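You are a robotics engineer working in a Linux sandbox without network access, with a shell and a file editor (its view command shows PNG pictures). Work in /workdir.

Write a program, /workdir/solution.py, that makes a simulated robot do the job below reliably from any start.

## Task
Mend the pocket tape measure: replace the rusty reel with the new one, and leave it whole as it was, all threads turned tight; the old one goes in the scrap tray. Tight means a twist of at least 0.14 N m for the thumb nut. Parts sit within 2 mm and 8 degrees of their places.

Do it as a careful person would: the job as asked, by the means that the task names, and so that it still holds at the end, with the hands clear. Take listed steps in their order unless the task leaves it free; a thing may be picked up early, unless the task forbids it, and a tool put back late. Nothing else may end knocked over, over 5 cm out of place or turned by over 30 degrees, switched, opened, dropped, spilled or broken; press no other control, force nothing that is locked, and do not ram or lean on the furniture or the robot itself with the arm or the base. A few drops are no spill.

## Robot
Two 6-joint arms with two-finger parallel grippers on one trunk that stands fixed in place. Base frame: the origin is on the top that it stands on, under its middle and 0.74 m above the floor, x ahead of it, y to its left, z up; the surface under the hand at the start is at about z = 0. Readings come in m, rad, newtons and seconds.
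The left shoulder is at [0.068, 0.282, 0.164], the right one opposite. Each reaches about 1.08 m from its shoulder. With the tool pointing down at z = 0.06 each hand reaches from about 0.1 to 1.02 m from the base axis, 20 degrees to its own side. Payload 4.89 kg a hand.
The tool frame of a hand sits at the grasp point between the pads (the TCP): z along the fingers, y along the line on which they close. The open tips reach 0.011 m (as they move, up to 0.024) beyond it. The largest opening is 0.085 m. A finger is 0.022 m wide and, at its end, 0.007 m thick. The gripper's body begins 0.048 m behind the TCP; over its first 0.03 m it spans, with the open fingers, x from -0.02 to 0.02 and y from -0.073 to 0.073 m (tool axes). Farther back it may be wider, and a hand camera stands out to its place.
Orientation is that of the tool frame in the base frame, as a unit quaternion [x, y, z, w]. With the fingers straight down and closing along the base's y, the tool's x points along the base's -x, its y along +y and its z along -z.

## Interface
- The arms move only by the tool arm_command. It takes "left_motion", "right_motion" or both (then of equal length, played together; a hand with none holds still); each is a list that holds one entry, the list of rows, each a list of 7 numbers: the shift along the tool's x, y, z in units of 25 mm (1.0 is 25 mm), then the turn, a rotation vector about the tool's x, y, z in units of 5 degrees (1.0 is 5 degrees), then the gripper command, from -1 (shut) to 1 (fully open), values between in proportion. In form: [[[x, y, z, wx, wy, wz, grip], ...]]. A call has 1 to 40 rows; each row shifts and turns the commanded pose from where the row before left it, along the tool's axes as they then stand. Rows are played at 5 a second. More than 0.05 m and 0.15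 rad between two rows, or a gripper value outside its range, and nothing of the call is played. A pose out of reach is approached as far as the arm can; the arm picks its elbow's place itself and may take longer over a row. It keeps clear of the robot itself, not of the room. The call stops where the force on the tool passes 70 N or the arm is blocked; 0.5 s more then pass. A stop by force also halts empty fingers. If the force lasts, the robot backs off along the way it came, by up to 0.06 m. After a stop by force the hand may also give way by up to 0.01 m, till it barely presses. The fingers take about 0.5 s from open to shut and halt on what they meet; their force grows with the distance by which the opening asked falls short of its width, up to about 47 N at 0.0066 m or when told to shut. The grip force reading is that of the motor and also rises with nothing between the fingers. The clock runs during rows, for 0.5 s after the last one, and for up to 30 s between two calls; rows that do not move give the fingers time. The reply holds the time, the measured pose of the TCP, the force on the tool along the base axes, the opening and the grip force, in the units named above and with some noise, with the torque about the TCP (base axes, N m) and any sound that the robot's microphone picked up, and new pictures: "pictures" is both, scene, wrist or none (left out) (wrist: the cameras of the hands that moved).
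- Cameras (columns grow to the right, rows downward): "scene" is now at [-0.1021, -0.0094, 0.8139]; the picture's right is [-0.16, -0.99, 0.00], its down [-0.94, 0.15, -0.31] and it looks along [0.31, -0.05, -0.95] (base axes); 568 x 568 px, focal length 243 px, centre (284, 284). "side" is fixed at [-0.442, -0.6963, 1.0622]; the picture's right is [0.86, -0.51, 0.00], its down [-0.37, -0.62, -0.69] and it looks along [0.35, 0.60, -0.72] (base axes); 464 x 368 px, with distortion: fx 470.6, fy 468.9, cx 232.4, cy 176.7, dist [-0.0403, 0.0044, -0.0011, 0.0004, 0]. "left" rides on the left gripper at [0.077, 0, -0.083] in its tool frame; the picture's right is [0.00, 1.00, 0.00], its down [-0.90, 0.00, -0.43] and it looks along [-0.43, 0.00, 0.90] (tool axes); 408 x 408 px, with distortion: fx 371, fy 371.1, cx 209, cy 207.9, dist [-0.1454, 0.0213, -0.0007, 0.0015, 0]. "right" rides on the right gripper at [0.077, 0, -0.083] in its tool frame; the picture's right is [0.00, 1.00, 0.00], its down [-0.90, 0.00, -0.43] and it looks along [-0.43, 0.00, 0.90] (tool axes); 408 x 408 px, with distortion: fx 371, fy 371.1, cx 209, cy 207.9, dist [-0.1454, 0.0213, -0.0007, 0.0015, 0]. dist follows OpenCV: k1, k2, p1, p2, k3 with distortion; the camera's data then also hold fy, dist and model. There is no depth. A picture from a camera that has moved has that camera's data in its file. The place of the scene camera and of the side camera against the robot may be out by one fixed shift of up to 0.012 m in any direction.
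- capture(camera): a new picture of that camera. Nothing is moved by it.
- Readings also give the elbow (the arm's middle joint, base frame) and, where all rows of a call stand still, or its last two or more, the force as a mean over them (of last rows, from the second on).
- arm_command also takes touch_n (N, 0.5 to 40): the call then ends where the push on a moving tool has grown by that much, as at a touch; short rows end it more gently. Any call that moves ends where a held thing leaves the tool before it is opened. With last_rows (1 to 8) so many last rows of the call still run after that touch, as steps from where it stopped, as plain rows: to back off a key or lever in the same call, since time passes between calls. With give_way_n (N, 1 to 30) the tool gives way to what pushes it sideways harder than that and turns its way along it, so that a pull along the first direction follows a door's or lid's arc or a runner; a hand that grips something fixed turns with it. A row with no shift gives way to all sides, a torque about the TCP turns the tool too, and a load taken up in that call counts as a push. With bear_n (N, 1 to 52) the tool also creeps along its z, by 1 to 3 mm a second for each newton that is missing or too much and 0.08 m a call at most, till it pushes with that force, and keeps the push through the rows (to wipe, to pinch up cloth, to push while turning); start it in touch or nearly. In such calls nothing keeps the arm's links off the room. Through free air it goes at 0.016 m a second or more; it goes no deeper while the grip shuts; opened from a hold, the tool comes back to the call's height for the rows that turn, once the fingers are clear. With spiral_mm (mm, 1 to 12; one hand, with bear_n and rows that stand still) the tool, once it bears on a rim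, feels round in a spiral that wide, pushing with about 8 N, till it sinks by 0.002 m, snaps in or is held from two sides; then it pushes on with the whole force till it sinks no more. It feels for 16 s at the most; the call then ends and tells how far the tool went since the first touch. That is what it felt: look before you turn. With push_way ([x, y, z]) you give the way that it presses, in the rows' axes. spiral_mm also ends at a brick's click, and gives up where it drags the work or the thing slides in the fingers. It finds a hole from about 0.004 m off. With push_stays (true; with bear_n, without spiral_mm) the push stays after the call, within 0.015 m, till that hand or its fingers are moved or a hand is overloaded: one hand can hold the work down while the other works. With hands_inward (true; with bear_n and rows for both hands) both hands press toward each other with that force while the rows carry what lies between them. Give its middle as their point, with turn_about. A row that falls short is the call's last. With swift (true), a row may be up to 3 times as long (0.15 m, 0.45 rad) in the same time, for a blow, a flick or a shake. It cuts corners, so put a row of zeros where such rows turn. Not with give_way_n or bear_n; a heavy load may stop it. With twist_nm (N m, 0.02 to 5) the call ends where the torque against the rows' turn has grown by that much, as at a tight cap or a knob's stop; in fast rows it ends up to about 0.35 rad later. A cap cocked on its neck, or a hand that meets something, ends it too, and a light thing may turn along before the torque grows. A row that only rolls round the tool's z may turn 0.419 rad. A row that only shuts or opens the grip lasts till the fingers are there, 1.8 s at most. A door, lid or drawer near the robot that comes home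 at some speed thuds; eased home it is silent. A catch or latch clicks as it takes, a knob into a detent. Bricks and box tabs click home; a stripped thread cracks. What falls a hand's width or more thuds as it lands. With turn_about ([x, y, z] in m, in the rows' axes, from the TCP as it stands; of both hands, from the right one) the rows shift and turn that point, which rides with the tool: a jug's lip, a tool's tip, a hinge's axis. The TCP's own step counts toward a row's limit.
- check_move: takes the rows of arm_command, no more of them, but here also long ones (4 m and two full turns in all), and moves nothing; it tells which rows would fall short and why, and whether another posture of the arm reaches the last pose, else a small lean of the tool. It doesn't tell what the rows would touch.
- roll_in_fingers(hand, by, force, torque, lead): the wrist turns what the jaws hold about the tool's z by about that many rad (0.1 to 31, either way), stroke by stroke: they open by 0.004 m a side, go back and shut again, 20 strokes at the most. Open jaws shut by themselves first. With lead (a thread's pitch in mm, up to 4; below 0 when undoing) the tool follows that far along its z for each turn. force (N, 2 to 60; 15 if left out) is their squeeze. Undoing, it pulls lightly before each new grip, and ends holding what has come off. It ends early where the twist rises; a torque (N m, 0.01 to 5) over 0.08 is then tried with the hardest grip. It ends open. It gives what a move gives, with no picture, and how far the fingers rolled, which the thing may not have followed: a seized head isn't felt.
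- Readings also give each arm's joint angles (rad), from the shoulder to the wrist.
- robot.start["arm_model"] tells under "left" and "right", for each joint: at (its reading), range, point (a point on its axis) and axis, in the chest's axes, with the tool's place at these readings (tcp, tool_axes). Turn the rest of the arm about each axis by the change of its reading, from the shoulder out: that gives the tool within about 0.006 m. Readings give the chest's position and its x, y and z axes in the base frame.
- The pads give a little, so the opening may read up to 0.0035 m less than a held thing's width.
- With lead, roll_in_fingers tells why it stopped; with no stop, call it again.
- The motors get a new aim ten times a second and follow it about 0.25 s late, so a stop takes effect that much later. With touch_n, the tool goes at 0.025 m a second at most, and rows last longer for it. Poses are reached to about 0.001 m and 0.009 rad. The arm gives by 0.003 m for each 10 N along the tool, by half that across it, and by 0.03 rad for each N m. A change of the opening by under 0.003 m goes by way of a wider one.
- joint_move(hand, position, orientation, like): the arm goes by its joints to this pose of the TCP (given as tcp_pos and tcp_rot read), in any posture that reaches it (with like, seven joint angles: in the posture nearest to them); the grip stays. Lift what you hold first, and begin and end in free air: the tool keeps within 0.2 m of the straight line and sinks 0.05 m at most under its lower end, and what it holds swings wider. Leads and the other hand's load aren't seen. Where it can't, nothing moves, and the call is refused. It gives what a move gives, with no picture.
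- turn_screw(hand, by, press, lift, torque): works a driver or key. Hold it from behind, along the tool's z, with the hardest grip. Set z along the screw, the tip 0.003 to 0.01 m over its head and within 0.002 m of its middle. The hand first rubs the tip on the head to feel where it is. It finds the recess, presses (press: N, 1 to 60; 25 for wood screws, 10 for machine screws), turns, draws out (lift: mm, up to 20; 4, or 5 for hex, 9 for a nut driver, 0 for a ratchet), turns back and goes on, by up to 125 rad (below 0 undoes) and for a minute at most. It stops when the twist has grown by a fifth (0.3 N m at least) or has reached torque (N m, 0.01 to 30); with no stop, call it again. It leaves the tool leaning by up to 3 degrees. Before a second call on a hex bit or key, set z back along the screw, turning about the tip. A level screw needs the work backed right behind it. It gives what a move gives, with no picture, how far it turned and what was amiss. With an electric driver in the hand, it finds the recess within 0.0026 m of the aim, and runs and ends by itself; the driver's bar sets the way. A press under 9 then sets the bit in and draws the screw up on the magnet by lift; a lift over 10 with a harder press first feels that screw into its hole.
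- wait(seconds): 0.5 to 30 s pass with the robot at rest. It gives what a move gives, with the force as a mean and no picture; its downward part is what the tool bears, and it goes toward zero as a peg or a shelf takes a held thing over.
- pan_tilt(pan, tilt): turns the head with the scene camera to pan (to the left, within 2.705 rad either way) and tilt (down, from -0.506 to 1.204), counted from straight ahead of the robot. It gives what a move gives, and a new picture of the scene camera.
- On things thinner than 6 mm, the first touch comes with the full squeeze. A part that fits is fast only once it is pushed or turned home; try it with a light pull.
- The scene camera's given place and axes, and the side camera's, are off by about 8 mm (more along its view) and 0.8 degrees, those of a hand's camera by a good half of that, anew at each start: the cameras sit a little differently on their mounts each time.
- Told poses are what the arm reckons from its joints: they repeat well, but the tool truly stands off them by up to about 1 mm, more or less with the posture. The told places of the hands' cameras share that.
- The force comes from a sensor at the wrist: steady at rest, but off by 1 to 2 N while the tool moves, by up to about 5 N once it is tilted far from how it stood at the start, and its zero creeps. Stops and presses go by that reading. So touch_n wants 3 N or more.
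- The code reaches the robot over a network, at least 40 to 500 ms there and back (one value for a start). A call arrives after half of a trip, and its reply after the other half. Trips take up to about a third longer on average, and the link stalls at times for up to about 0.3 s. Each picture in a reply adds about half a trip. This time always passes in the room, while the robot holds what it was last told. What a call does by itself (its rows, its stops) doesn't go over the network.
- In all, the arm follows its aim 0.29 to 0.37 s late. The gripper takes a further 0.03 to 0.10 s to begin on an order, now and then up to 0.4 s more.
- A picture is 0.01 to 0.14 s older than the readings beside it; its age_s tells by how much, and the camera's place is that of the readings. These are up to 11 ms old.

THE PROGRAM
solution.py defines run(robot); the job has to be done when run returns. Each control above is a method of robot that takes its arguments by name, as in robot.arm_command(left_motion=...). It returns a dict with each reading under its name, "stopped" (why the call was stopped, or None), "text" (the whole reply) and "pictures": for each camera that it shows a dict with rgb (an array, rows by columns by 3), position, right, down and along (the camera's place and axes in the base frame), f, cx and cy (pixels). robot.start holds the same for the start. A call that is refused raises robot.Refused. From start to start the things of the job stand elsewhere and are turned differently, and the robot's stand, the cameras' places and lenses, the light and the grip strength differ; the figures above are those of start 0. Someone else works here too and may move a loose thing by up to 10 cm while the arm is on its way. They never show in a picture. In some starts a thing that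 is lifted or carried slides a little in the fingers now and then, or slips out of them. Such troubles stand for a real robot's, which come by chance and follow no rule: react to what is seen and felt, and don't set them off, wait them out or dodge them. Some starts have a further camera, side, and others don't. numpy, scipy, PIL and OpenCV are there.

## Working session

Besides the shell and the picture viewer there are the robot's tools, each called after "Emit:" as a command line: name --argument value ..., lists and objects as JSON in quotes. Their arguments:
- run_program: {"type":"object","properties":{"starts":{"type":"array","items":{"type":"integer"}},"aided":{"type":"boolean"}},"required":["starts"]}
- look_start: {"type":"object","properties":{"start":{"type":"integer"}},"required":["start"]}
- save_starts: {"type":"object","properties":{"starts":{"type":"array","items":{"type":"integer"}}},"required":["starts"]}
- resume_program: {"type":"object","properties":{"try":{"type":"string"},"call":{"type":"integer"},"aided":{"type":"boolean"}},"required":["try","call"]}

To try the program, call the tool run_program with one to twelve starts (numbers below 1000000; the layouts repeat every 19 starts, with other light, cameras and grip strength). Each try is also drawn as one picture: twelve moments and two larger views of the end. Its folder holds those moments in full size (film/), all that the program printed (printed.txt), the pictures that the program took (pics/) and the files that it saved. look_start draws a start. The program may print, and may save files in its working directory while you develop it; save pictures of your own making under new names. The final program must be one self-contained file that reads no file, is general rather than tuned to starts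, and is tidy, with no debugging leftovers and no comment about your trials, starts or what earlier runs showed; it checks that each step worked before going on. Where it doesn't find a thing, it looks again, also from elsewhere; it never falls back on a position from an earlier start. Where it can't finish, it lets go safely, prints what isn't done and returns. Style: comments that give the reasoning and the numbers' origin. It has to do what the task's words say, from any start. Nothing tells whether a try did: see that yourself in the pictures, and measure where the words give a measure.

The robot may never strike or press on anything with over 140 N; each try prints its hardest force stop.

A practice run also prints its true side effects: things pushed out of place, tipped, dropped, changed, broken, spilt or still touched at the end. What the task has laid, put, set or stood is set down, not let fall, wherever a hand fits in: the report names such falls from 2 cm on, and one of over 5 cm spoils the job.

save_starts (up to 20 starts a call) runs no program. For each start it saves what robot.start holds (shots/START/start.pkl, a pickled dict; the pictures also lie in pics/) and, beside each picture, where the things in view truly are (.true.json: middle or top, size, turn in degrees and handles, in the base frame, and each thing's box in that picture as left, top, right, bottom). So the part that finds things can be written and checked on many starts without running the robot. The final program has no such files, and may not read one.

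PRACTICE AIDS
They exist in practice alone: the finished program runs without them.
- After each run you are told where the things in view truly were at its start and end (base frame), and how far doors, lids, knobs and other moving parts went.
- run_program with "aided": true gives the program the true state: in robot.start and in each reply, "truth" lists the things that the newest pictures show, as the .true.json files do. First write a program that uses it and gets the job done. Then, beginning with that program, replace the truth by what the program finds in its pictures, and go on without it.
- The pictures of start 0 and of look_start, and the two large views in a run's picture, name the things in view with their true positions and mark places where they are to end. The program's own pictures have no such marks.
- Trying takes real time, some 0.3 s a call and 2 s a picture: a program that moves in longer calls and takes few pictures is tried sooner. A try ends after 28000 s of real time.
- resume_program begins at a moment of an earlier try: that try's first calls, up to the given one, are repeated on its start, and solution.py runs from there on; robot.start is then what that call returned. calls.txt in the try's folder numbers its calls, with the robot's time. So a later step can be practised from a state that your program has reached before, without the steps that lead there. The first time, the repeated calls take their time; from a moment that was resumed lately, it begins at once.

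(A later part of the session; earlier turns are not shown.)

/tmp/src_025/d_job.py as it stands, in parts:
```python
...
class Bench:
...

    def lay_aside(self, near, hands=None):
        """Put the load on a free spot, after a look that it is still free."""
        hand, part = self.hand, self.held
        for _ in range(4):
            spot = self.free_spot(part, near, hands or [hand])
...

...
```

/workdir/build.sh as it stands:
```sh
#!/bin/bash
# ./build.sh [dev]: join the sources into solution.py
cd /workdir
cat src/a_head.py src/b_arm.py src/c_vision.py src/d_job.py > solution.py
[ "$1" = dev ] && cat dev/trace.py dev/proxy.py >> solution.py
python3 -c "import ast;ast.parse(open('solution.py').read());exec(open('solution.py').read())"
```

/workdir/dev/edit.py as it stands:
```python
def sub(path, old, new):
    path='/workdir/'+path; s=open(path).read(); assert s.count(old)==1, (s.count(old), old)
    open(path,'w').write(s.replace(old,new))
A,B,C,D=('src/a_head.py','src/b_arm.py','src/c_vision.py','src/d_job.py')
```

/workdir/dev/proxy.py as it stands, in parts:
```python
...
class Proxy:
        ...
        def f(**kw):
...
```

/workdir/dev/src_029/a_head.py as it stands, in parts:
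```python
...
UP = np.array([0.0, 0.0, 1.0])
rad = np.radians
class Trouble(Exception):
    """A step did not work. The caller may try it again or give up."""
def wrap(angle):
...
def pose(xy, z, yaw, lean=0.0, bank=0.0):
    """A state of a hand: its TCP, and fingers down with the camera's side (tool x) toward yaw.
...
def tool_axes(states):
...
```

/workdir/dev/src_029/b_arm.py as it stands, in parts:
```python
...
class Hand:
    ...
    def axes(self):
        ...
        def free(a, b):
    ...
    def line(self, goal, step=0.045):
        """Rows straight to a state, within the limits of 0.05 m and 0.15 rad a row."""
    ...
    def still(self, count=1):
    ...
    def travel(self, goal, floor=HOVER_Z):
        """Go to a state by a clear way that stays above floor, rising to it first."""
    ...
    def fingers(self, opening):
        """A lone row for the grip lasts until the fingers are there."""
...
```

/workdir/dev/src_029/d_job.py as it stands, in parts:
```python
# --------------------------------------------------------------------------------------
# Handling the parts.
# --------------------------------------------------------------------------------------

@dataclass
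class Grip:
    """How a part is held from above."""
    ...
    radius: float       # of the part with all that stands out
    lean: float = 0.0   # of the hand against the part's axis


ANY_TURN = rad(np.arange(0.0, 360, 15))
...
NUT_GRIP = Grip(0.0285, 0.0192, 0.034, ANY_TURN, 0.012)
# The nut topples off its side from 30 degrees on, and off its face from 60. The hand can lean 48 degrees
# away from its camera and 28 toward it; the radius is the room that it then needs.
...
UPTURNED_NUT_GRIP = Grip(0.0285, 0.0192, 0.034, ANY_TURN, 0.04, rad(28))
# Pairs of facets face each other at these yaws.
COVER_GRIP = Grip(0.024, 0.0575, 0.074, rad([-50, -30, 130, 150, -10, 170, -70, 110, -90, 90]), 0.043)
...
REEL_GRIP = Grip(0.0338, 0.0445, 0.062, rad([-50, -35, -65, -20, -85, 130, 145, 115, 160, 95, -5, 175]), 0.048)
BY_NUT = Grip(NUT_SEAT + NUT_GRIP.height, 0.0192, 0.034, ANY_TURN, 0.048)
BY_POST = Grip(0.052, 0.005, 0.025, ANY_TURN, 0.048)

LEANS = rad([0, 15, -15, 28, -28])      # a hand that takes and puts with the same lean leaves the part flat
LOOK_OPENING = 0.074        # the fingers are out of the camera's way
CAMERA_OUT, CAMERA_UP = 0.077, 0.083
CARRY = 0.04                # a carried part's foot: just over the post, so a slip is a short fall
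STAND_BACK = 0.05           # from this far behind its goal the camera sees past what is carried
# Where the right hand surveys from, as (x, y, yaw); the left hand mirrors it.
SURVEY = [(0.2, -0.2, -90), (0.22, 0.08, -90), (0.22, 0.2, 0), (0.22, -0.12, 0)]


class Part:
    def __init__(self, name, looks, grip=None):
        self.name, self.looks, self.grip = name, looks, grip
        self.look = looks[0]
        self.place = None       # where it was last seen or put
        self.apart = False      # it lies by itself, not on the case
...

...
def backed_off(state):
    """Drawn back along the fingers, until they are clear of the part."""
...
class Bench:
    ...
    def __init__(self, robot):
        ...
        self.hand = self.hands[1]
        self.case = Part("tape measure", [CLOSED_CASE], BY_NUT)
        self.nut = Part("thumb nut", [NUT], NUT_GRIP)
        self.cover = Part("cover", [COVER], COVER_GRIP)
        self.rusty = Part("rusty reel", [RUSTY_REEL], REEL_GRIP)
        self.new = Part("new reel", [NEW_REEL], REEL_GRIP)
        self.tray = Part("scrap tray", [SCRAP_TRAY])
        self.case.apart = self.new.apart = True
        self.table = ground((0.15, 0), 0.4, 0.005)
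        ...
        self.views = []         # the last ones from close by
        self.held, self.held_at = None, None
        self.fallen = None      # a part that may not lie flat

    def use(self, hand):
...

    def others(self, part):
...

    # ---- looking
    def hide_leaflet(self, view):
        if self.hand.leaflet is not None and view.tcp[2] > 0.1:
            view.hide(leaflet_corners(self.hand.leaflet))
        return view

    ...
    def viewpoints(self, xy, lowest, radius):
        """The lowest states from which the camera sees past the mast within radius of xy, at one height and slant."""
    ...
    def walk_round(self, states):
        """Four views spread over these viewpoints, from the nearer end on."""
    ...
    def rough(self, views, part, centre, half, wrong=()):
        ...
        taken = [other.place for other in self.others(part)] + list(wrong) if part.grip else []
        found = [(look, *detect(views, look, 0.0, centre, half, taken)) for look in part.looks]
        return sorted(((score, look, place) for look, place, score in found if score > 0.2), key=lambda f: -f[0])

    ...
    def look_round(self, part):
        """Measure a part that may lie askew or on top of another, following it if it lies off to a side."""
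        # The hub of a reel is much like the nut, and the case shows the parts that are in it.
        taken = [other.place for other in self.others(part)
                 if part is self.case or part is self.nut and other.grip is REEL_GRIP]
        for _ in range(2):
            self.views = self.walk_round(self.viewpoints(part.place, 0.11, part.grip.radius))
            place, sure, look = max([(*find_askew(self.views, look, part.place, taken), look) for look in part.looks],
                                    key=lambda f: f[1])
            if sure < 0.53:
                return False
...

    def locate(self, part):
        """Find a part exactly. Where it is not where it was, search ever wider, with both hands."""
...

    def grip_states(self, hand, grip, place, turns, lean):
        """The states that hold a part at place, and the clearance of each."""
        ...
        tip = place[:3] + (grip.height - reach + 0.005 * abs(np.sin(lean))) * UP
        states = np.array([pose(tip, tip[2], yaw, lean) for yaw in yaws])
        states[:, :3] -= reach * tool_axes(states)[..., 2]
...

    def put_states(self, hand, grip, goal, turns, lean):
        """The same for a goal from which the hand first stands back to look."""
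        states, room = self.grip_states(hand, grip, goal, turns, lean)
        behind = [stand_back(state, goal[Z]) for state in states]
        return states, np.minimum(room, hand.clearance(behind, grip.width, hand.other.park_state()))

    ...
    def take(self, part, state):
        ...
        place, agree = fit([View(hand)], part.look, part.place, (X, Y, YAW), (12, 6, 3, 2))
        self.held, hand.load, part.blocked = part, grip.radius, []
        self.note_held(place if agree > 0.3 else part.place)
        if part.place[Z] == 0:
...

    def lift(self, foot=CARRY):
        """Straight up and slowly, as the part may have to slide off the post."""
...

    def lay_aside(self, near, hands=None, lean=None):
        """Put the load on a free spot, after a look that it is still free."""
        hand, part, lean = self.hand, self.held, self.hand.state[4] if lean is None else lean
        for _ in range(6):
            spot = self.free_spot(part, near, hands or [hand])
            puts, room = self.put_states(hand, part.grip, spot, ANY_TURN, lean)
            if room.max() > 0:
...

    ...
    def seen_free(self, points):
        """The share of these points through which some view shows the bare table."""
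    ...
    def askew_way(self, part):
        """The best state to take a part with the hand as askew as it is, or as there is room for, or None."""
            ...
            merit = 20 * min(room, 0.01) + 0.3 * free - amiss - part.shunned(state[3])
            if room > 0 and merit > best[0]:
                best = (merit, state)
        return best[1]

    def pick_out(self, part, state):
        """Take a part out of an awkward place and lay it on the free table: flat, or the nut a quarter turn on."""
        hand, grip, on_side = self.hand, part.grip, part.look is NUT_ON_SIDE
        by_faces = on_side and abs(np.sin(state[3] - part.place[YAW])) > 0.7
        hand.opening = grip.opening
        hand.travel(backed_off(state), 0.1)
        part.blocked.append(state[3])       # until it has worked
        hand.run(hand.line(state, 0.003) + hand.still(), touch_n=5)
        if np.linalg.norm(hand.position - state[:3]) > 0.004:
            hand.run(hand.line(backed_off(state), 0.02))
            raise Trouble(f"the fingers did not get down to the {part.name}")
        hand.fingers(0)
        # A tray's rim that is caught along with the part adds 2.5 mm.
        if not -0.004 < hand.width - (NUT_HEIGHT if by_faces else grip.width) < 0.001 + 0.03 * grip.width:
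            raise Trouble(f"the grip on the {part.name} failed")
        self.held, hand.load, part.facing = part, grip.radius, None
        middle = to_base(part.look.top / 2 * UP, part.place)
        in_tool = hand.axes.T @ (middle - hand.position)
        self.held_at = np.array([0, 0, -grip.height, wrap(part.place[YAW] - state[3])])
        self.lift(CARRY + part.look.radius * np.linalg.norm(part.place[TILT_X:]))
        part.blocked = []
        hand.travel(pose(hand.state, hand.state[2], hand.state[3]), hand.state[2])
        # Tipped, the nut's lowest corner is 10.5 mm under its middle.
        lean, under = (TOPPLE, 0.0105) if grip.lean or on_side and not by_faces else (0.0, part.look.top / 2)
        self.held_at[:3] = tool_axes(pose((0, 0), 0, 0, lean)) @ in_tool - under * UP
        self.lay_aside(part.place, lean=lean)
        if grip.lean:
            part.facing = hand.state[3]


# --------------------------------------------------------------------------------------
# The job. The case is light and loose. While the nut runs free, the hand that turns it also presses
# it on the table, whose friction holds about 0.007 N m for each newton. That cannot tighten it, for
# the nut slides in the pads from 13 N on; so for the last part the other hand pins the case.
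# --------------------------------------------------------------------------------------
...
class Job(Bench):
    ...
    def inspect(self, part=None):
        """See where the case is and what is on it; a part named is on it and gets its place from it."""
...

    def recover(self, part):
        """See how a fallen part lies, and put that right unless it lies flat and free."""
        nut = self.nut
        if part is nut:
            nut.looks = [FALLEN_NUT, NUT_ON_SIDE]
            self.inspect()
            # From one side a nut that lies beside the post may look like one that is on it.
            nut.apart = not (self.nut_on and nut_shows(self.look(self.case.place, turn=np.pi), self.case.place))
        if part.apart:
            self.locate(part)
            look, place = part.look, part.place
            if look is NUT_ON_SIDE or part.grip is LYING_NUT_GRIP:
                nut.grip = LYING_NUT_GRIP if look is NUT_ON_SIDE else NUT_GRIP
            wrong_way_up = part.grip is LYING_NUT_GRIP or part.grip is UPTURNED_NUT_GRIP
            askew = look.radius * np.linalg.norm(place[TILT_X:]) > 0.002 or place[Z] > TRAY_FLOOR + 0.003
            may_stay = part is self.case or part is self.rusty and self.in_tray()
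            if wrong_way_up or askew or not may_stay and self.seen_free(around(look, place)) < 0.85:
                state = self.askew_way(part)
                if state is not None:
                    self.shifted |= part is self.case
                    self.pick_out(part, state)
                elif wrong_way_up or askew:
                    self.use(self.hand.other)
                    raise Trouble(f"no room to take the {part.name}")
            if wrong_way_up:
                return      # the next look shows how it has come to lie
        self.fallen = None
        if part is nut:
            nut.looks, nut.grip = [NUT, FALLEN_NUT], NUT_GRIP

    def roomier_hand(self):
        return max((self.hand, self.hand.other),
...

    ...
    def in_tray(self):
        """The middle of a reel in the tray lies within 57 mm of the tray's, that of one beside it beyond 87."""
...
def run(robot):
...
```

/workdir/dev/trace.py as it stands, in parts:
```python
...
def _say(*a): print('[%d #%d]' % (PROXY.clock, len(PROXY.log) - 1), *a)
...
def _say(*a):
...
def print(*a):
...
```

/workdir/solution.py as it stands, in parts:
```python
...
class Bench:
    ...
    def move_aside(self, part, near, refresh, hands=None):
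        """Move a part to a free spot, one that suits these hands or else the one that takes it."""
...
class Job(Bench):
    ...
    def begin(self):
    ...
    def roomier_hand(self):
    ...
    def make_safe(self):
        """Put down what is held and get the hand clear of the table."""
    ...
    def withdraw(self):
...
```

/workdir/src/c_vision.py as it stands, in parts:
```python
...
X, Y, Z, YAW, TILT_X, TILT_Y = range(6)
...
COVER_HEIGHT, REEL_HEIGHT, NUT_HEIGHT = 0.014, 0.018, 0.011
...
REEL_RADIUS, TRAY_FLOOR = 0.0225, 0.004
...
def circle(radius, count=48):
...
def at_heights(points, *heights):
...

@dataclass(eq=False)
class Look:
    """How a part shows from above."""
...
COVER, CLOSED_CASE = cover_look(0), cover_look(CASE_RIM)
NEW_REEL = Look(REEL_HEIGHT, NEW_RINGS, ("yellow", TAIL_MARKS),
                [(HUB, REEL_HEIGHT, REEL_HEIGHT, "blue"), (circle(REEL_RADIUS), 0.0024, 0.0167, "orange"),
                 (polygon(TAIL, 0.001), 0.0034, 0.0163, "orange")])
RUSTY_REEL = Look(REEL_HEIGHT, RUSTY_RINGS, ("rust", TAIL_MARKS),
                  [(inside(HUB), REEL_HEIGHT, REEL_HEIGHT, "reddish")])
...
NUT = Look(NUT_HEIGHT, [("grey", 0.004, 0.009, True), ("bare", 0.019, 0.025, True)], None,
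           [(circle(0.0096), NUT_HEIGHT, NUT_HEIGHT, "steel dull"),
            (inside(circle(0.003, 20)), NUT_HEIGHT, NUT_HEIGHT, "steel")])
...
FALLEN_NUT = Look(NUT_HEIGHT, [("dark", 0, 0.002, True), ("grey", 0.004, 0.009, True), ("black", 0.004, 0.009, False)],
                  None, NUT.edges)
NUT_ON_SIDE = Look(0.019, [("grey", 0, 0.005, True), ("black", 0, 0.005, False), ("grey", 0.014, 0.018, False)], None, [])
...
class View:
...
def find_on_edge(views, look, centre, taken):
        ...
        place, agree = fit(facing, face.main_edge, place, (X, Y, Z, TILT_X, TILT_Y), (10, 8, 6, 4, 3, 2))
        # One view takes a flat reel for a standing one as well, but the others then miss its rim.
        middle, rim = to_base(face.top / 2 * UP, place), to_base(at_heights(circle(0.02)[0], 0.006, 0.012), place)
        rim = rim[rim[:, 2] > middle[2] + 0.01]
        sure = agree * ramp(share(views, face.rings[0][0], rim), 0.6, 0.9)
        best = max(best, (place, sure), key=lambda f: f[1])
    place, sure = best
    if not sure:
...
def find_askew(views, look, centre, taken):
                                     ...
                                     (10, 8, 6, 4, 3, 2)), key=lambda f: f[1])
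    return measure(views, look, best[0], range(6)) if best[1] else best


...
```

```bash
cd /workdir; cat > /tmp/e6.py <<'EOF'
exec(open('/workdir/dev/edit.py').read())
sub(C, '''        # One view takes a flat reel for a standing one as well, but the others then miss its rim.
        middle, rim = to_base(face.top / 2 * UP, place), to_base(at_heights(circle(0.02)[0], 0.006, 0.012), place)
        rim = rim[rim[:, 2] > middle[2] + 0.01]
        sure = agree * ramp(share(views, face.rings[0][0], rim), 0.6, 0.9)
        best = max(best, (place, sure), key=lambda f: f[1])
''', '''        # To one view a flat reel may look like one that stands, but the others then miss its rim.
        rim = to_base(at_heights(circle(0.02)[0], 0.006, 0.012), place)
        rim = rim[rim[:, 2] > rim[:, 2].mean() + 0.01]
        if abs(axes_of(place)[2, 2]) < 0.65:
            best = max(best, (place, agree * ramp(share(views, face.rings[0][0], rim), 0.6, 0.9)), key=lambda f: f[1])
''')
sub(C, '''    return measure(views, look, best[0], range(6)) if best[1] else best
''', '''    if not best[1] or look in (NEW_REEL, UPTURNED_REEL) and is_upturned(views, look, best[0]):
        return best[0], 0.0
    return measure(views, look, best[0], range(6))
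''')
# grips
sub(D, '''@dataclass
class Grip:''', '''@dataclass(eq=False)
class Grip:''')
sub(D, '''    lean: float = 0.0   # of the hand against the part's axis
''', '''    lean: float = 0.0   # of the hand against the part's axis
    tipped: tuple = ()  # lean and bank at which a part that lies the wrong way up is put down, so that it topples
''')
old = open(D).read()
a = old.index("# The nut topples off its side"); b = old.index("# Pairs of facets")
old = old[:a] + old[b:]
open(D,'w').write(old)
sub(D, '''BY_POST = Grip(0.052, 0.005, 0.025, ANY_TURN, 0.048)
''', '''BY_POST = Grip(0.052, 0.005, 0.025, ANY_TURN, 0.048)
# The nut topples off its side from 30 degrees on and off its face from 60, a reel from 22 and 68. Over the
# table the hand can lean 48 degrees away from its camera and about 30 toward it.
TOPPLE = (rad(-48), 0.0)
LYING_NUT_GRIP = Grip(0.030, 0.0192, 0.034, rad([0, 180, 90, 270]), 0.04, 0.0, TOPPLE)
UPTURNED_NUT_GRIP = Grip(0.0285, 0.0192, 0.034, ANY_TURN, 0.04, rad(28), TOPPLE)
# These yaws bring the tail to the top.
UPTURNED_REEL_GRIP = Grip(0.031, 0.0445, 0.062, rad([50, 35, 65, 20, 85]), 0.048, rad(35), TOPPLE)
# By the upper 12 mm of its faces, which stand over the post. It falls past a finger that opens this wide.
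STANDING_GRIP = Grip(0.0574, REEL_HEIGHT, 0.07, rad([0, 180]), 0.048, 0.0, (0.0, rad(-35)))
# The ways in which a fallen part may show, and the grip for each.
TUMBLED_NUT = {FALLEN_NUT: NUT_GRIP, NUT_ON_SIDE: LYING_NUT_GRIP}
TUMBLED_RUSTY = {RUSTY_REEL: REEL_GRIP, RUSTY_ON_EDGE: STANDING_GRIP}
TUMBLED_NEW = {NEW_REEL: REEL_GRIP, UPTURNED_REEL: UPTURNED_REEL_GRIP, NEW_ON_EDGE: STANDING_GRIP}
''')
sub(D, '''    def __init__(self, name, looks, grip=None):
        self.name, self.looks, self.grip = name, looks, grip
        self.look = looks[0]
''', '''    def __init__(self, name, look, grip=None, tumbled=None):
        self.name, self.looks, self.grip, self.tumbled = name, [look], grip, tumbled
        self.look = look        # how it last showed
''')
sub(D, '''        self.case = Part("tape measure", [CLOSED_CASE], BY_NUT)
        self.nut = Part("thumb nut", [NUT], NUT_GRIP)
        self.cover = Part("cover", [COVER], COVER_GRIP)
        self.rusty = Part("rusty reel", [RUSTY_REEL], REEL_GRIP)
        self.new = Part("new reel", [NEW_REEL], REEL_GRIP)
        self.tray = Part("scrap tray", [SCRAP_TRAY])
''', '''        self.case = Part("tape measure", CLOSED_CASE, BY_NUT)
        self.nut = Part("thumb nut", NUT, NUT_GRIP, TUMBLED_NUT)
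        self.cover = Part("cover", COVER, COVER_GRIP)
        self.rusty = Part("rusty reel", RUSTY_REEL, REEL_GRIP, TUMBLED_RUSTY)
        self.new = Part("new reel", NEW_REEL, REEL_GRIP, TUMBLED_NEW)
        self.tray = Part("scrap tray", SCRAP_TRAY)
''')
sub(D, '''    # ---- looking
''', '''    # ---- looking
    def looks(self, part):
        return part is self.fallen and part.tumbled or part.looks

''')
sub(D, "for look in part.looks]\n        return sorted(", "for look in self.looks(part)]\n        return sorted(")
sub(D, '''        # The hub of a reel is much like the nut, and the case shows the parts that are in it.
        taken = [other.place for other in self.others(part)
                 if part is self.case or part is self.nut and other.grip is REEL_GRIP]
        for _ in range(2):
            self.views = self.walk_round(self.viewpoints(part.place, 0.11, part.grip.radius))
            place, sure, look = max([(*find_askew(self.views, look, part.place, taken), look) for look in part.looks],
                                    key=lambda f: f[1])
''', '''        def alike(look):
            """A reel's hub is like the nut and its rim like the label; the case shows the parts that are in it."""
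            return [other.place for other in self.others(part) if part is self.case
                    or part is self.nut and other.grip is REEL_GRIP or look is NEW_ON_EDGE and other is self.cover]

        for _ in range(2):
            self.views = self.walk_round(self.viewpoints(part.place, 0.11, part.grip.radius))
            place, sure, look = max([(*find_askew(self.views, look, part.place, alike(look)), look)
                                     for look in self.looks(part)], key=lambda f: f[1])
''')
# slants
sub(D, '''    def grip_states(self, hand, grip, place, turns, lean):''', '''    def grip_states(self, hand, grip, place, turns, lean, bank=0.0):''')
sub(D, "pose(tip, tip[2], yaw, lean) for yaw in yaws", "pose(tip, tip[2], yaw, lean, bank) for yaw in yaws")
sub(D, '''    def put_states(self, hand, grip, goal, turns, lean):''', '''    def put_states(self, hand, grip, goal, turns, lean, bank=0.0):''')
sub(D, "self.grip_states(hand, grip, goal, turns, lean)\n        behind", "self.grip_states(hand, grip, goal, turns, lean, bank)\n        behind")
sub(D, '''    def lay_aside(self, near, hands=None, lean=None):
        """Put the load on a free spot, after a look that it is still free."""
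        hand, part, lean = self.hand, self.held, self.hand.state[4] if lean is None else lean
''', '''    def lay_aside(self, near, hands=None):
        """Put the load on a free spot, after a look that it is still free."""
        hand, part = self.hand, self.held
''')
sub(D, "self.put_states(hand, part.grip, spot, ANY_TURN, lean)", "self.put_states(hand, part.grip, spot, ANY_TURN, *self.slant)")
sub(D, '''        self.held, self.held_at = None, None
''', '''        self.held, self.held_at = None, None
        self.slant = (0.0, 0.0)     # the lean and bank at which what is held is to be put down
''')
sub(D, '''        self.held, hand.load, part.blocked = part, grip.radius, []
''', '''        self.held, self.slant, hand.load, part.blocked = part, state[4:], grip.radius, []
''')
sub(D, "            if room > 0 and merit > best[0]:\n                best = (merit, state)", "            if room > 0 and lean < rad(37) and merit > best[0]:     # leaning more, the camera meets things\n                best = (merit, state)")
old = open(D).read()
a = old.index("    def pick_out(self"); b = old.index("# --------------------------------------------------------------------------------------\n# The job.")
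new = '''    def pick_out(self, part, state):
        """Take a part out of an awkward place and lay it on the free table: flat, or a quarter turn on."""
        hand, grip, turn = self.hand, part.grip, wrap(state[3] - part.place[YAW])
        by_faces = part.look is NUT_ON_SIDE and abs(np.sin(turn)) > 0.7
        hand.opening = grip.opening
        hand.travel(backed_off(state), 0.1)
        part.blocked.append(state[3])       # until it has worked
        hand.run(hand.line(state, 0.003) + hand.still(), touch_n=5)
        if np.linalg.norm(hand.position - state[:3]) > 0.004:
            hand.run(hand.line(backed_off(state), 0.02))
            raise Trouble(f"the fingers did not get down to the {part.name}")
        hand.fingers(0)
        # A tray's rim that is caught along with the part adds 2.5 mm.
        if not -0.004 < hand.width - (NUT_HEIGHT if by_faces else grip.width) < 0.001 + 0.03 * grip.width:
            raise Trouble(f"the grip on the {part.name} failed")
        self.held, hand.load, part.facing = part, grip.radius, None
        self.slant, under = (0.0, 0.0), part.look.top / 2
        if grip.tipped and not by_faces:
            # The bank is toward the side that brings the top up. A tipped part rests on a corner.
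            self.slant = (grip.tipped[0], grip.tipped[1] * np.sign(np.cos(turn)))
            under = 0.0105 if part is self.nut else 0.0235
        middle = hand.axes.T @ (to_base(part.look.top / 2 * UP, part.place) - hand.position)
        self.held_at = np.r_[tool_axes(pose((0, 0), 0, 0, *self.slant)) @ middle - under * UP, -turn]
        # Whichever way the hand is held, the part clears the post.
        height = CARRY + max(grip.height, -self.held_at[Z])
        self.lift(height + self.held_at[Z] + part.look.radius * np.linalg.norm(part.place[TILT_X:]))
        part.blocked = []
        hand.travel(pose(hand.state, hand.state[2], hand.state[3]), hand.state[2])
        self.lay_aside(part.place)
        if part.grip is UPTURNED_NUT_GRIP:
            part.facing = hand.state[3]


'''
old = old[:a] + new + old[b:]
a = old.index("    def recover(self"); b = old.index("    def roomier_hand")
new = '''    def recover(self, part):
        """See how a fallen part lies, and put that right unless it lies flat and free."""
        if part is self.nut:
            self.inspect()
            # From one side a nut that lies beside the post may look like one that is on it.
            part.apart = not (self.nut_on and nut_shows(self.look(self.case.place, turn=np.pi), self.case.place))
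            part.looks = [NUT, FALLEN_NUT]
        if part.apart:
            self.locate(part)
            look, place = part.look, part.place
            if part.tumbled and not (look is FALLEN_NUT and part.grip is UPTURNED_NUT_GRIP):
                part.grip = part.tumbled[look]
            askew = look.radius * np.linalg.norm(place[TILT_X:]) > 0.002 or place[Z] > TRAY_FLOOR + 0.003
            may_stay = part is self.case or part is self.rusty and self.in_tray()
            if part.grip.tipped or askew or not may_stay and self.seen_free(around(look, place)) < 0.85:
                state = self.askew_way(part)
                if state is not None:
                    self.shifted |= part is self.case
                    self.pick_out(part, state)
                elif part.grip.tipped or askew:
                    self.use(self.hand.other)
                    raise Trouble(f"no room to take the {part.name}")
            if part.grip.tipped:
                return      # the next look shows how it has come to lie
        elif part is self.nut:
            part.grip = NUT_GRIP
        self.fallen = None

'''
old = old[:a] + new + old[b:]
open(D,'w').write(old)
EOF
python3 /tmp/e6.py; ./build.sh dev; grep -n "def make_safe" -A16 src/d_job.py; grep -n "def carry" -A6 src/d_job.py
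```

```text
993:    def make_safe(self):
994-        """Put down what is held and get the hand clear of the table."""
995-        hand = self.hand
996-        hand.unload()
997-        if self.held and hand.holding:
998-            self.lift()
999-            if hand.holding:
1000-                return self.lay_aside(self.case.place)
1001-        if self.held:
1002-            self.fallen, self.held.place, self.held.apart = self.held, self.held_place(), True
1003-        self.held, hand.load = None, 0.0
1004-        if hand.opening == 0:
1005-            hand.fingers(min(hand.width + 0.015, FULL_OPENING))
1006-        hand.rise(HOVER_Z)
1007-
1008-    def withdraw(self):
1009-        try:
387:    def carry(self, state):
388-        """To above this state, with the load at its carrying height."""
389-        height = CARRY - self.held_at[Z]
390-        self.hand.travel(pose(state, height, *state[3:]), height)
391-
392-    def view_past_load(self, state):
393-        """Look at the goal from behind it, and check that the load still sits as it was taken."""
```

```bash
cd /workdir; cat > /tmp/e7.py <<'EOF'
exec(open('/workdir/dev/edit.py').read())
sub(D, '''        # Whichever way the hand is held, the part clears the post.
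        height = CARRY + max(grip.height, -self.held_at[Z])
        self.lift(height + self.held_at[Z] + part.look.radius * np.linalg.norm(part.place[TILT_X:]))
''', '''        self.lift(CARRY + (0.008 if grip.tipped else part.look.radius * np.linalg.norm(part.place[TILT_X:])))
''')
EOF
python3 /tmp/e7.py; cat > dev/exp_edge.py <<'EOF'

# ---- experiment: stand the new reel on its edge, topple it the wrong way, and let the program put it right
def run(robot):
    job = Job(robot); job.begin(); job.use(job.roomier_hand()); job.inspect(); new = job.new
    def settle(limit, wrong=False):
        for k in range(limit):
            try:
                job.make_safe()
                if job.fallen is None: return
                STANDING_GRIP.tipped = (0.0, rad(35 if wrong else -35))
                job.recover(job.fallen)
                t = PROXY.truth['new reel']; _say('after recover', new.grip.tipped, t['centre'], t['tilt'])
                if wrong and new.grip is STANDING_GRIP: return
            except Trouble as t: print('Trouble:', t)
    for wrong in (False, True):
        try:
            job.fallen = new; job.locate(new)
            new.grip = Grip(0.031, 0.0445, 0.062, -UPTURNED_REEL_GRIP.turns, 0.048, rad(35), TOPPLE)
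            state = job.askew_way(new)
            if state is None:
                new.grip = REEL_GRIP; job.fallen = None; job.move_aside(new, job.case.place, job.locate); job.fallen = new; job.locate(new)
                new.grip = Grip(0.031, 0.0445, 0.062, -UPTURNED_REEL_GRIP.turns, 0.048, rad(35), TOPPLE); state = job.askew_way(new)
            job.pick_out(new, state)
        except Trouble as t: print('Trouble:', t)
        settle(8, wrong)
        if wrong: settle(8)
    job.withdraw(); print('The tape: fallen', job.fallen and job.fallen.name, PROXY.truth['new reel']['tilt'])
EOF
cat src/*.py dev/trace.py dev/exp_edge.py dev/proxy.py > solution.py
```

```text
(no output)
```

Emit:
run_program --starts '[1,4,8,16]' --aided true

```text
start 1: the program ran to its end; ended at 1854 s after 599 calls; force stops 0; side effects: none; picture: runs/030_start1/film.png
truly, at the start (base frame, m): tape measure case middle [0.13, 0.106, 0.017], turned -145.0 degrees; new reel middle [0.253, 0.226, 0.009], turned 102.0 degrees; tape measure cover middle [0.13, 0.106, 0.018], turned -145.0 degrees; thumb nut middle [0.131, 0.107, 0.031], turned -145.0 degrees; scrap tray top [0.156, -0.105, 0.004], turned -104.0 degrees; pocket tape measure leaflet middle [0.414, 0.06, 0.133], turned -94.0 degrees; scrap tray middle [0.156, -0.105, 0.013], turned -104.0 degrees; blue tray middle [0.213, 0.883, 0.015], turned -90.0 degrees
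truly, at the end (base frame, m): tape measure case middle [0.13, 0.106, 0.017], turned -145.0 degrees; new reel middle [-0.055, -0.213, 0.009], turned -150.0 degrees; tape measure cover middle [0.13, 0.106, 0.018], turned -145.0 degrees; thumb nut middle [0.131, 0.107, 0.031], turned -145.0 degrees; scrap tray top [0.156, -0.105, 0.004], turned -104.0 degrees; scrap tray middle [0.156, -0.105, 0.013], turned -104.0 degrees
f part is self.fallen else self.close_look(part, rad(70) if wrong else 0.0):
       ~~~~~~~~~~~~~~~^^^^^^
  File "solution.py", line 1982, in g
    r = f(self, *a, **k)
  File "solution.py", line 1155, in look_round
    place, sure, look = max([(*find_askew(self.views, look, part.place, alike(look)), look)
                               ~~~~~~~~~~^^^^^^^^^^^^^^^^^^^^^^^^^^^^^^^^^^^^^^^^^^^
  File "solution.py", line 819, in find_askew
    return find_on_edge(views, look, centre, taken)
  File "solution.py", line 809, in find_on_edge
    place, _ = fit(either, face.main_edge, place, (X, Y, Z, TILT_X, TILT_Y), (10, 6, 3, 2))
               ~~~^^^^^^^^^^^^^^^^^^^^^^^^^^^^^^^^^^^^^^^^^^^^^^^^^^^^^^^^^^^^^^^^^^^^^^^^^
  File "solution.py", line 1988, in fit
    r = _fit(views, look, place, *a, **k); _fits.append((LOOKS.get(id(look)), r)); return r
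  File "solution.py", line 745, in fit
    values = np.r_[place, views[0].hand.camera_fix]
                          ~~~~~^^^
IndexError: list index out of range
Traceback (most recent call last):
  File "solution.py", line 2081, in run
    try: _run(PROXY)
         ~~~~^^^^^^^
  File "solution.py", line 2058, in run
    if wrong: settle(8)
              ~~~~~~^^^
  File "solution.py", line 2043, in settle
    job.recover(job.fallen)
    ~~~~~~~~~~~^^^^^^^^^^^^
  File "solution.py", line 1567, in recover
    self.locate(part)
    ~~~~~~~~~~~^^^^^^
  File "solution.py", line 1180, in locate
    if self.look_round(part) if part is self.fallen else self.close_look(part, rad(70) if wrong else 0.0):
       ~~~~~~~~~~~~~~~^^^^^^
  File "solution.py", line 1982, in g
    r = f(self, *a, **k)
  File "solution.py", line 1155, in look_round
    place, sure, look = max([(*find_askew(self.views, look, part.place, alike(look)), look)
                               ~~~~~~~~~~^^^^^^^^^^^^^^^^^^^^^^^^^^^^^^^^^^^^^^^^^^^
  File "solution.py", line 819, in find_askew
    return find_on_edge(views, look, centre, taken)
  File "solution.py", line 809, in find_on_edge
    place, _ = fit(either, face.main_edge, place, (X, Y, Z, TILT_X, TILT_Y), (10, 6, 3, 2))
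               ~~~^^^^^^^^^^^^^^^^^^^^^^^^^^^^^^^^^^^^^^^^^^^^^^^^^^^^^^^^^^^^^^^^^^^^^^^^^
  File "solution.py", line 1988, in fit
    r = _fit(views, look, place, *a, **k); _fits.append((LOOKS.get(id(look)), r)); return r
  File "solution.py", line 745, in fit
    values = np.r_[place, views[0].hand.camera_fix]
                          ~~~~~^^^
IndexError: list index out of range

start 4: the program ran to its end; ended at 306 s after 122 calls; force stops 0; side effects: none; picture: runs/030_start4/film.png
truly, at the start (base frame, m): tape measure case middle [0.199, 0.024, 0.017], turned -74.0 degrees; new reel middle [0.234, 0.156, 0.009], turned -34.0 degrees; tape measure cover middle [0.199, 0.024, 0.018], turned -74.0 degrees; thumb nut middle [0.198, 0.026, 0.031], turned -74.0 degrees; scrap tray top [0.068, -0.188, 0.004], turned -103.0 degrees; pocket tape measure leaflet middle [0.411, 0.066, 0.133], turned -87.0 degrees
truly, at the end (base frame, m): tape measure case middle [0.199, 0.024, 0.017], turned -74.0 degrees; new reel middle [0.152, 0.124, 0.009], turned 14.0 degrees; tape measure cover middle [0.199, 0.024, 0.018], turned -74.0 degrees; thumb nut middle [0.198, 0.026, 0.031], turned -74.0 degrees; rusty reel middle [0.197, 0.017, 0.012], turned -74.0 degrees; scrap tray top [0.068, -0.188, 0.004], turned -103.0 degrees; pocket tape measure leaflet middle [0.411, 0.066, 0.133], turned -87.0 degrees; scrap tray middle [0.068, -0.188, 0.013], turned -103.0 degrees
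The tape: fallen None 0

start 8: the program ran to its end; ended at 351 s after 160 calls; force stops 0; side effects: none; picture: runs/030_start8/film.png
truly, at the start (base frame, m): tape measure case middle [0.251, 0.077, 0.017], turned -92.0 degrees; new reel middle [0.088, 0.265, 0.013], turned -102.0 degrees; tape measure cover middle [0.251, 0.077, 0.018], turned -92.0 degrees; thumb nut middle [0.251, 0.078, 0.031], turned -92.0 degrees; scrap tray top [0.132, 0.01, 0.004], turned 92.0 degrees; pocket tape measure leaflet middle [0.426, -0.053, 0.133], turned -89.0 degrees; blue tray middle [0.213, 0.833, 0.015], turned -90.0 degrees
truly, at the end (base frame, m): tape measure case middle [0.251, 0.077, 0.017], turned -92.0 degrees; new reel middle [0.249, 0.31, 0.009], turned -73.0 degrees; tape measure cover middle [0.251, 0.077, 0.018], turned -92.0 degrees; thumb nut middle [0.251, 0.078, 0.031], turned -92.0 degrees; rusty reel middle [0.248, 0.07, 0.012], turned -92.0 degrees; scrap tray top [0.132, 0.01, 0.004], turned 92.0 degrees; pocket tape measure leaflet middle [0.426, -0.053, 0.133], turned -89.0 degrees; scrap tray middle [0.132, 0.01, 0.013], turned 92.0 degrees
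Trouble: the fingers did not get down to the new reel
Trouble: the new reel slipped out
The tape: fallen None 0

start 16: the program ran to its end; ended at 6812 s after 2431 calls; force stops 0; side effects: none; picture: runs/030_start16/film.png
truly, at the start (base frame, m): tape measure case middle [0.109, -0.023, 0.017], turned -39.0 degrees; new reel middle [0.042, 0.148, 0.013], turned -82.0 degrees; tape measure cover middle [0.109, -0.023, 0.018], turned -39.0 degrees; thumb nut middle [0.108, -0.022, 0.031], turned -39.0 degrees; scrap tray top [0.056, -0.229, 0.004], turned -118.0 degrees; pocket tape measure leaflet middle [0.331, 0.039, 0.133], turned -96.0 degrees
truly, at the end (base frame, m): tape measure case middle [0.109, -0.023, 0.017], turned -39.0 degrees; new reel middle [0.042, 0.148, 0.013], turned -82.0 degrees; tape measure cover middle [0.109, -0.023, 0.018], turned -39.0 degrees; thumb nut middle [0.108, -0.022, 0.031], turned -39.0 degrees; rusty reel middle [0.112, -0.029, 0.012], turned -39.0 degrees; scrap tray top [0.056, -0.229, 0.004], turned -118.0 degrees; pocket tape measure leaflet middle [0.331, 0.039, 0.133], turned -96.0 degrees; scrap tray middle [0.056, -0.229, 0.013], turned -118.0 degrees
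Trouble: the new reel was not found
Trouble: the new reel was not found
Trouble: the new reel was not found
Trouble: the new reel was not found
Trouble: the new reel was not found
Trouble: the new reel was not found
Trouble: the new reel was not found
Trouble: the new reel was not found
Trouble: the new reel was not found
Trouble: the new reel was not found
Trouble: the new reel was not found
Trouble: the new reel was not found
Trouble: the new reel was not found
Trouble: the new reel was not found
Trouble: the new reel was not found
Trouble: the new reel was not found
Trouble: the new reel was not found
Trouble: the new reel was not found
Trouble: the new reel was not found
Trouble: the new reel was not found
Trouble: the new reel was not found
Trouble: the new reel was not found
Trouble: the new reel was not found
Trouble: the new reel was not found
Trouble: the new reel was not found
Trouble: the new reel was not found
The tape: fallen new reel 0
```

```bash
cd /workdir; for s in 4 8; do cut -c1-230 runs/030_start$s/trace.txt; echo; done; cut -c1-230 runs/030_start1/trace.txt | head -40; echo; cut -c1-230 runs/030_start16/trace.txt | head -14
```

```text
[22 #11] leaflet (401.2 73.1 0.0 y-87.0) err(-9.8 7.1 0.0 y0.0) [' err(-4.1 0.7 0.', ' err(-5.3 0.5 0.', ' err(-3.8 2.0 0.']
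[48 #23] calib right 0.096 [-3.2 -5.5 -8.  -1.8  3.   7.8] 0.98
[50 #25] see tape measure CLOSED_CASE (198.5 25.8 0.0 y-74.3) 1.00  err(-0.1 0.6 0.0 y-0.3)
[66 #33] round new reel NEW_REEL (228.8 163.8 -1.1 y-34.7) tilt 1 0.54 true [0.234, 0.156, 0.009] -34.0 0
[66 #33] askew way (array([222.6, 152.5,  26.4]), array([240. ,  35.9,  -0.5])) free 0.99
[91 #40] held False (17.3 -0.0 -37.8 y85.3) 0.00 fit  err(-2.9 -3.5 2.5 y-3.7) tilt84
[98 #43] let go new reel (125.7 125.9 0.3 y-34.8) F [ 1.5  0.6 -1.1] case 1.00  err(-0.1 0.6 0.0 y-0.3)
[118 #53] round new reel NEW_ON_EDGE (153.3 114.0 -0.1 y147.3) tilt 2 0.78 true [0.159, 0.111, 0.018] -32.0 90
[118 #53] askew way (array([154.5, 115.9,  57.2]), array([147.3,   0. ,   2.2])) free 0.94
[144 #60] held False (-0.4 -19.3 -51.4 y0.0) 0.00 fit  err(1.1 1.3 16.6 y134.0) tilt54
[152 #63] let go new reel (124.9 124.9 -0.8 y-180.0) F [1.  1.2 1.9] case 1.00  err(-0.1 0.6 0.0 y-0.3)
[155 #65] after recover (0.0, np.float64(-0.6108652381980153)) [0.132, 0.126, 0.009] 0
[170 #73] round new reel NEW_REEL (125.0 121.1 -0.9 y60.6) tilt 0 1.00 true [0.132, 0.126, 0.009] 61.0 0
[170 #73] after recover () [0.132, 0.126, 0.009] 0
[190 #81] round new reel NEW_REEL (125.1 121.0 -1.1 y60.8) tilt 0 0.95 true [0.132, 0.126, 0.009] 61.0 0
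[190 #81] askew way (array([134.6, 129.1,  26.2]), array([400.8,  34.9,   0. ])) free 0.97
[222 #88] held False (17.3 0.2 -38.6 y20.0) 0.10 fit  err(9.6 5.4 8.6 y-56.9) tilt83
[230 #91] let go new reel (125.4 124.5 1.7 y-10.3) F [-2.4  0.4 -2.2] case 1.00  err(-0.1 0.6 0.0 y-0.3)
[250 #101] round new reel NEW_ON_EDGE (109.9 121.1 0.1 y95.5) tilt 2 0.81 true [0.111, 0.12, 0.03] 96.0 90
[250 #101] askew way (array([111.6, 121.3,  57.5]), array([95.5,  0. ,  1.7])) free 0.83
[269 #108] held False (0.4 20.7 -51.9 y0.0) 0.00 fit  err(2.3 2.1 5.3 y64.7) tilt56
[277 #111] let go new reel (124.9 125.2 0.9 y89.8) F [ 2.5  0.3 -0.1] case 1.00  err(-0.1 0.6 0.0 y-0.3)
[279 #113] after recover (0.0, np.float64(0.6108652381980153)) [0.152, 0.124, 0.009] 0
[294 #121] round new reel NEW_REEL (143.3 125.5 -0.9 y14.1) tilt 1 0.98 true [0.152, 0.124, 0.009] 14.0 0
[294 #121] after recover () [0.152, 0.124, 0.009] 0
The tape: fallen None 0

[19 #11] leaflet (428.5 -52.0 0.0 y-90.0) err(2.5 1.0 0.0 y-1.0) [' err(-0.3 -1.8 -', ' err(3.2 -2.6 0.', ' err(-0.1 1.4 0.']
[42 #23] calib right 0.096 [ 0.   2.5  6.5 -6.1  2.4 -1.8] 0.97
[44 #25] see tape measure CLOSED_CASE (250.8 78.1 0.0 y-91.5) 1.00  err(-0.3 -0.2 0.0 y0.5)
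[54 #33] round new reel NEW_REEL (92.4 271.5 3.5 y-101.8) tilt 1 0.52 true [0.088, 0.265, 0.013] -102.0 0
[54 #33] askew way (array([ 80.1, 268.1,  30.5]), array([192.4,  35.6,  -1.3])) free 0.23
Trouble: the fingers did not get down to the new reel
[70 #36] make safe [ 40.4 257.9  88.5] [0.7 0.5 0.4] w62.0 None
[82 #46] round new reel NEW_REEL (92.3 271.5 3.6 y-101.6) tilt 1 1.00 true [0.088, 0.265, 0.013] -102.0 0
[82 #46] askew way (array([ 91.1, 267.2,  37.4]), array([253.4,   0.8,  -0.1])) free 0.24
[105 #53] held True (-3.5 -0.2 -34.3 y5.1) 0.75 fit  err(-0.7 -0.9 -0.3 y0.1) tilt1
[111 #56] let go new reel (244.6 319.5 -0.1 y-99.9) F [ 0.6 -0.5  1.2] case 1.00  err(-0.3 -0.2 0.0 y0.5)
[113 #58] after recover () [0.241, 0.313, 0.009] 0
[128 #66] round new reel NEW_REEL (244.5 320.5 -0.8 y-99.6) tilt 2 0.46 true [0.241, 0.313, 0.009] -100.0 0
[128 #66] askew way (array([238.5, 308.9,  26.9]), array([239.5,  36.1,  -1.5])) free 0.98
[156 #73] held False (16.5 0.3 -38.2 y20.9) 0.07 fit  err(-4.4 9.8 7.2 y-59.3) tilt84
[162 #76] let go new reel (245.1 319.5 -0.2 y65.6) F [0.4 0.7 0.8] case 1.00  err(-0.3 -0.2 0.0 y0.5)
[178 #86] round new reel NEW_ON_EDGE (239.8 313.1 0.3 y158.2) tilt 1 0.70 true [0.239, 0.314, 0.031] 158.0 90
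[178 #86] askew way (array([240.3, 314.5,  57.6]), array([158.2,   0. ,   1.5])) free 0.91
Trouble: the new reel slipped out
[194 #90] make safe [240.5 315.  100.1] [0.3 0.6 0.1] w0.0 None
[208 #99] round new reel NEW_ON_EDGE (234.8 312.4 -0.4 y-24.4) tilt 2 0.94 true [0.232, 0.314, 0.03] 155.0 90
[208 #99] askew way (array([235.8, 314.6,  57. ]), array([335.6,   0. ,  -2.4])) free 0.83
[227 #106] held False (0.2 20.4 -52.6 y0.0) 0.00 fit  err(-2.8 5.7 8.1 y149.7) tilt125
[234 #109] let go new reel (244.7 320.9 -0.5 y-29.8) F [0.5 0.2 1.5] case 1.00  err(-0.3 -0.2 0.0 y0.5)
[236 #111] after recover (0.0, np.float64(0.6108652381980153)) [0.237, 0.313, 0.027] 137
[249 #119] round new reel UPTURNED_REEL (243.3 317.3 -0.7 y-162.1) tilt 1 0.41 true [0.237, 0.312, 0.009] -162.0 180
[249 #119] askew way (array([238.4, 305.3,  26.2]), array([248. ,  36. ,   0.1])) free 0.99
[276 #126] held False (16.4 0.2 -38.2 y-50.1) 0.15 fit  err(3.1 -2.9 9.0 y15.3) tilt96
[282 #129] let go new reel (245.5 320.3 -0.4 y-5.3) F [1.  0.1 2. ] case 1.00  err(-0.3 -0.2 0.0 y0.5)
[285 #131] after recover (np.float64(-0.8377580409572782), 0.0) [0.243, 0.318, 0.031] 90
[298 #139] round new reel NEW_ON_EDGE (240.6 320.3 -0.3 y135.6) tilt 2 0.80 true [0.243, 0.318, 0.031] -45.0 90
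[298 #139] askew way (array([242. , 321.7,  57. ]), array([315.6,   0. ,  -2. ])) free 0.92
[320 #146] held False (0.4 19.8 -53.4 y-180.0) 0.00 fit  err(-2.7 -6.5 13.6 y-147.0) tilt58
[326 #149] let go new reel (245.1 320.0 6.3 y150.0) F [0.5 0.1 1.8] case 1.00  err(-0.3 -0.2 0.0 y0.5)
[328 #151] after recover (0.0, np.float64(-0.6108652381980153)) [0.247, 0.308, 0.027] 42
[341 #159] round new reel NEW_REEL (249.8 318.5 -0.6 y-73.5) tilt 2 1.00 true [0.249, 0.31, 0.009] -73.0 0
[341 #159] after recover () [0.249, 0.31, 0.009] 0
The tape: fallen None 0

[21 #11] leaflet (411.4 71.9 0.0 y-94.5) err(-2.6 11.9 0.0 y-0.5) [' err(-0.4 2.1 0.', ' err(-1.5 1.6 0.', ' err(-2.7 2.7 0.']
[47 #23] calib right 0.096 [-1.8  1.1  3.5  2.4  2.9  0. ] 0.98
[49 #25] see tape measure CLOSED_CASE (131.0 107.2 0.0 y-144.8) 0.99  err(-0.0 0.5 0.0 y0.2)
[65 #33] round new reel NEW_REEL (250.7 218.3 -0.8 y101.2) tilt 0 1.00 true [0.253, 0.226, 0.009] 102.0 0
[65 #33] askew way (array([252. , 226.8,  26.2]), array([81.3, 35.3,  0.1])) free 0.98
[97 #40] held False (17.0 -0.3 -34.4 y19.9) 0.09 fit  err(-7.0 -8.9 7.6 y-59.8) tilt83
[104 #43] let go new reel (4.9 -145.6 0.5 y-160.2) F [ 0.1 -1.2  0.7] case 0.99  err(-0.0 0.5 0.0 y0.2)
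[122 #53] round new reel NEW_ON_EDGE (11.4 -145.8 0.3 y-77.5) tilt 1 0.88 true [0.012, -0.148, 0.031] -77.0 90
[122 #53] askew way (array([  12.8, -145.5,   57.6]), array([282.5,   0. ,  -1.4])) free 0.85
[143 #60] held False (0.3 -20.0 -52.2 y0.0) 0.00 fit  err(1.1 -6.3 7.7 y-38.4) tilt124
[151 #63] let go new reel (5.5 -145.2 0.7 y-59.9) F [-0.3  0.   0.9] case 0.99  err(-0.0 0.5 0.0 y0.2)
[154 #65] after recover (0.0, np.float64(-0.6108652381980153)) [0.019, -0.143, 0.027] 135
[168 #73] round new reel UPTURNED_REEL (10.1 -145.1 -0.4 y-5.2) tilt 0 1.00 true [0.018, -0.143, 0.009] -5.0 180
[168 #73] askew way (array([  20.9, -139.1,   26.8]), array([390.1,  34.7,   0.5])) free 0.99
[200 #82] held False (16.5 -0.2 -38.0 y-35.3) 0.07 fit  err(1.5 -6.6 9.3 y34.9) tilt97
[207 #85] let go new reel (5.2 -144.7 0.2 y-20.2) F [1.3 1.3 0.5] case 0.99  err(-0.0 0.5 0.0 y0.2)
[210 #87] after recover (np.float64(-0.8377580409572782), 0.0) [0.003, -0.148, 0.031] 90
[224 #95] round new reel NEW_ON_EDGE (1.8 -145.1 0.3 y-76.4) tilt 1 0.89 true [0.003, -0.147, 0.031] -76.0 90
[224 #95] askew way (array([   3.1, -144.8,   57.7]), array([283.6,   0. ,  -1.3])) free 0.87
[247 #102] held False (0.1 -20.5 -52.0 y0.0) 0.00 fit  err(3.2 -5.1 12.4 y-37.0) tilt124
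[253 #105] let go new reel (5.0 -144.8 4.3 y-60.0) F [-0.7  0.1  1.2] case 0.99  err(-0.0 0.5 0.0 y0.2)
[256 #107] after recover (0.0, np.float64(-0.6108652381980153)) [0.016, -0.144, 0.027] 138
[271 #115] round new reel UPTURNED_REEL (8.5 -144.9 -0.4 y-6.9) tilt 0 1.00 true [0.017, -0.143, 0.009] -7.0 180
[271 #115] askew way (array([  19.5, -139.2,   26.7]), array([388.2,  34.8,   0.2])) free 0.99
[303 #124] held False (16.6 0.5 -38.1 y-35.1) 0.08 fit  err(1.5 -4.7 9.0 y31.1) tilt97
[310 #127] let go new reel (5.5 -144.8 0.3 y-19.8) F [1.3 1.3 0.2] case 0.99  err(-0.0 0.5 0.0 y0.2)
[313 #129] after recover (np.float64(-0.8377580409572782), 0.0) [0.0, -0.137, 0.03] 90
[327 #137] round new reel NEW_ON_EDGE (0.1 -138.0 -0.7 y103.7) tilt 1 0.88 true [0.0, -0.137, 0.03] -76.0 90
[327 #137] askew way (array([   1.5, -137.6,   56.6]), array([283.7,   0. ,  -1.4])) free 0.86
[353 #144] held False (-0.3 19.6 -52.5 y-180.0) 0.00 fit  err(4.2 1.3 3.2 y-115.1) tilt54
[361 #147] let go new reel (4.9 -145.2 -1.1 y-75.0) F [-0.1 -0.7  1.3] case 0.99  err(-0.0 0.5 0.0 y0.2)
[364 #149] after recover (0.0, np.float64(-0.6108652381980153)) [0.021, -0.141, 0.009] 0
[378 #157] round new reel NEW_REEL (12.8 -141.2 -0.5 y28.0) tilt 1 0.97 true [0.021, -0.141, 0.009] 29.0 0
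[378 #157] after recover () [0.021, -0.141, 0.009] 0
[397 #165] round new reel NEW_REEL (12.5 -140.9 -0.5 y28.2) tilt 2 0.96 true [0.021, -0.141, 0.009] 29.0 0
[397 #165] askew way (array([  25.5, -143. ,   26.8]), array([354. ,  36.3,   1.3])) free 0.95
[431 #174] held False (17.0 -0.1 -38.6 y34.2) 0.10 fit  err(2.7 6.6 9.1 y-46.0) tilt84
[438 #177] let go new reel (5.2 -145.2 -0.2 y34.3) F [0.9 1.6 0. ] case 0.99  err(-0.0 0.5 0.0 y0.2)
[455 #187] round new reel NEW_ON_EDGE (2.0 -153.1 -0.3 y-90.2) tilt 1 0.84 true [0.003, -0.155, 0.03] 90.0 90
[455 #187] askew way (array([   3.5, -153.1,   57. ]), array([89.8,  0. ,  1.4])) free 0.83

[23 #11] leaflet (327.1 46.1 0.0 y-96.0) err(-3.9 7.1 0.0 y0.0) [' err(-5.6 -2.6 -', ' err(-4.3 1.7 0.', ' err(-3.0 -4.3 0']
[43 #23] calib right 0.072 [ 11.1  -0.9  11.1  -2.1 -44.9  97.8] 0.98
[46 #25] see tape measure CLOSED_CASE (107.1 -22.3 0.0 y-44.5) 0.98  err(-0.9 -0.1 0.0 y-5.5)
[58 #33] ROUND MISS new reel NEW_REEL (38.4 153.6 0.0 y0.0) tilt 0 0.33 true [0.042, 0.148, 0.013] -82.0 0
[85 #41] ROUND MISS new reel NEW_REEL (38.4 153.6 0.0 y0.0) tilt 0 0.32 true [0.042, 0.148, 0.013] -82.0 0
[127 #53] ROUND MISS new reel NEW_REEL (64.8 22.3 0.0 y0.0) tilt 0 0.27 true [0.042, 0.148, 0.013] -82.0 0
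[161 #63] ROUND MISS new reel NEW_REEL (39.7 155.1 0.0 y0.0) tilt 0 0.37 true [0.042, 0.148, 0.013] -82.0 0
[206 #80] ROUND MISS new reel NEW_REEL (-141.0 403.4 0.0 y0.0) tilt 0 0.07 true [0.042, 0.148, 0.013] -82.0 0
[232 #88] ROUND MISS new reel NEW_REEL (138.6 -28.4 0.0 y0.0) tilt 0 0.98 true [0.042, 0.148, 0.013] -82.0 0
[232 #88] use left
[281 #107] ROUND MISS new reel NEW_REEL (-157.9 223.6 0.0 y0.0) tilt 0 0.00 true [0.042, 0.148, 0.013] -82.0 0
[307 #119] ROUND MISS new reel NEW_REEL (-163.0 -149.0 0.0 y0.0) tilt 0 0.00 true [0.042, 0.148, 0.013] -82.0 0
Trouble: the new reel was not found
[329 #127] ROUND MISS new reel NEW_REEL (38.4 153.6 0.0 y0.0) tilt 0 0.52 true [0.042, 0.148, 0.013] -82.0 0
```

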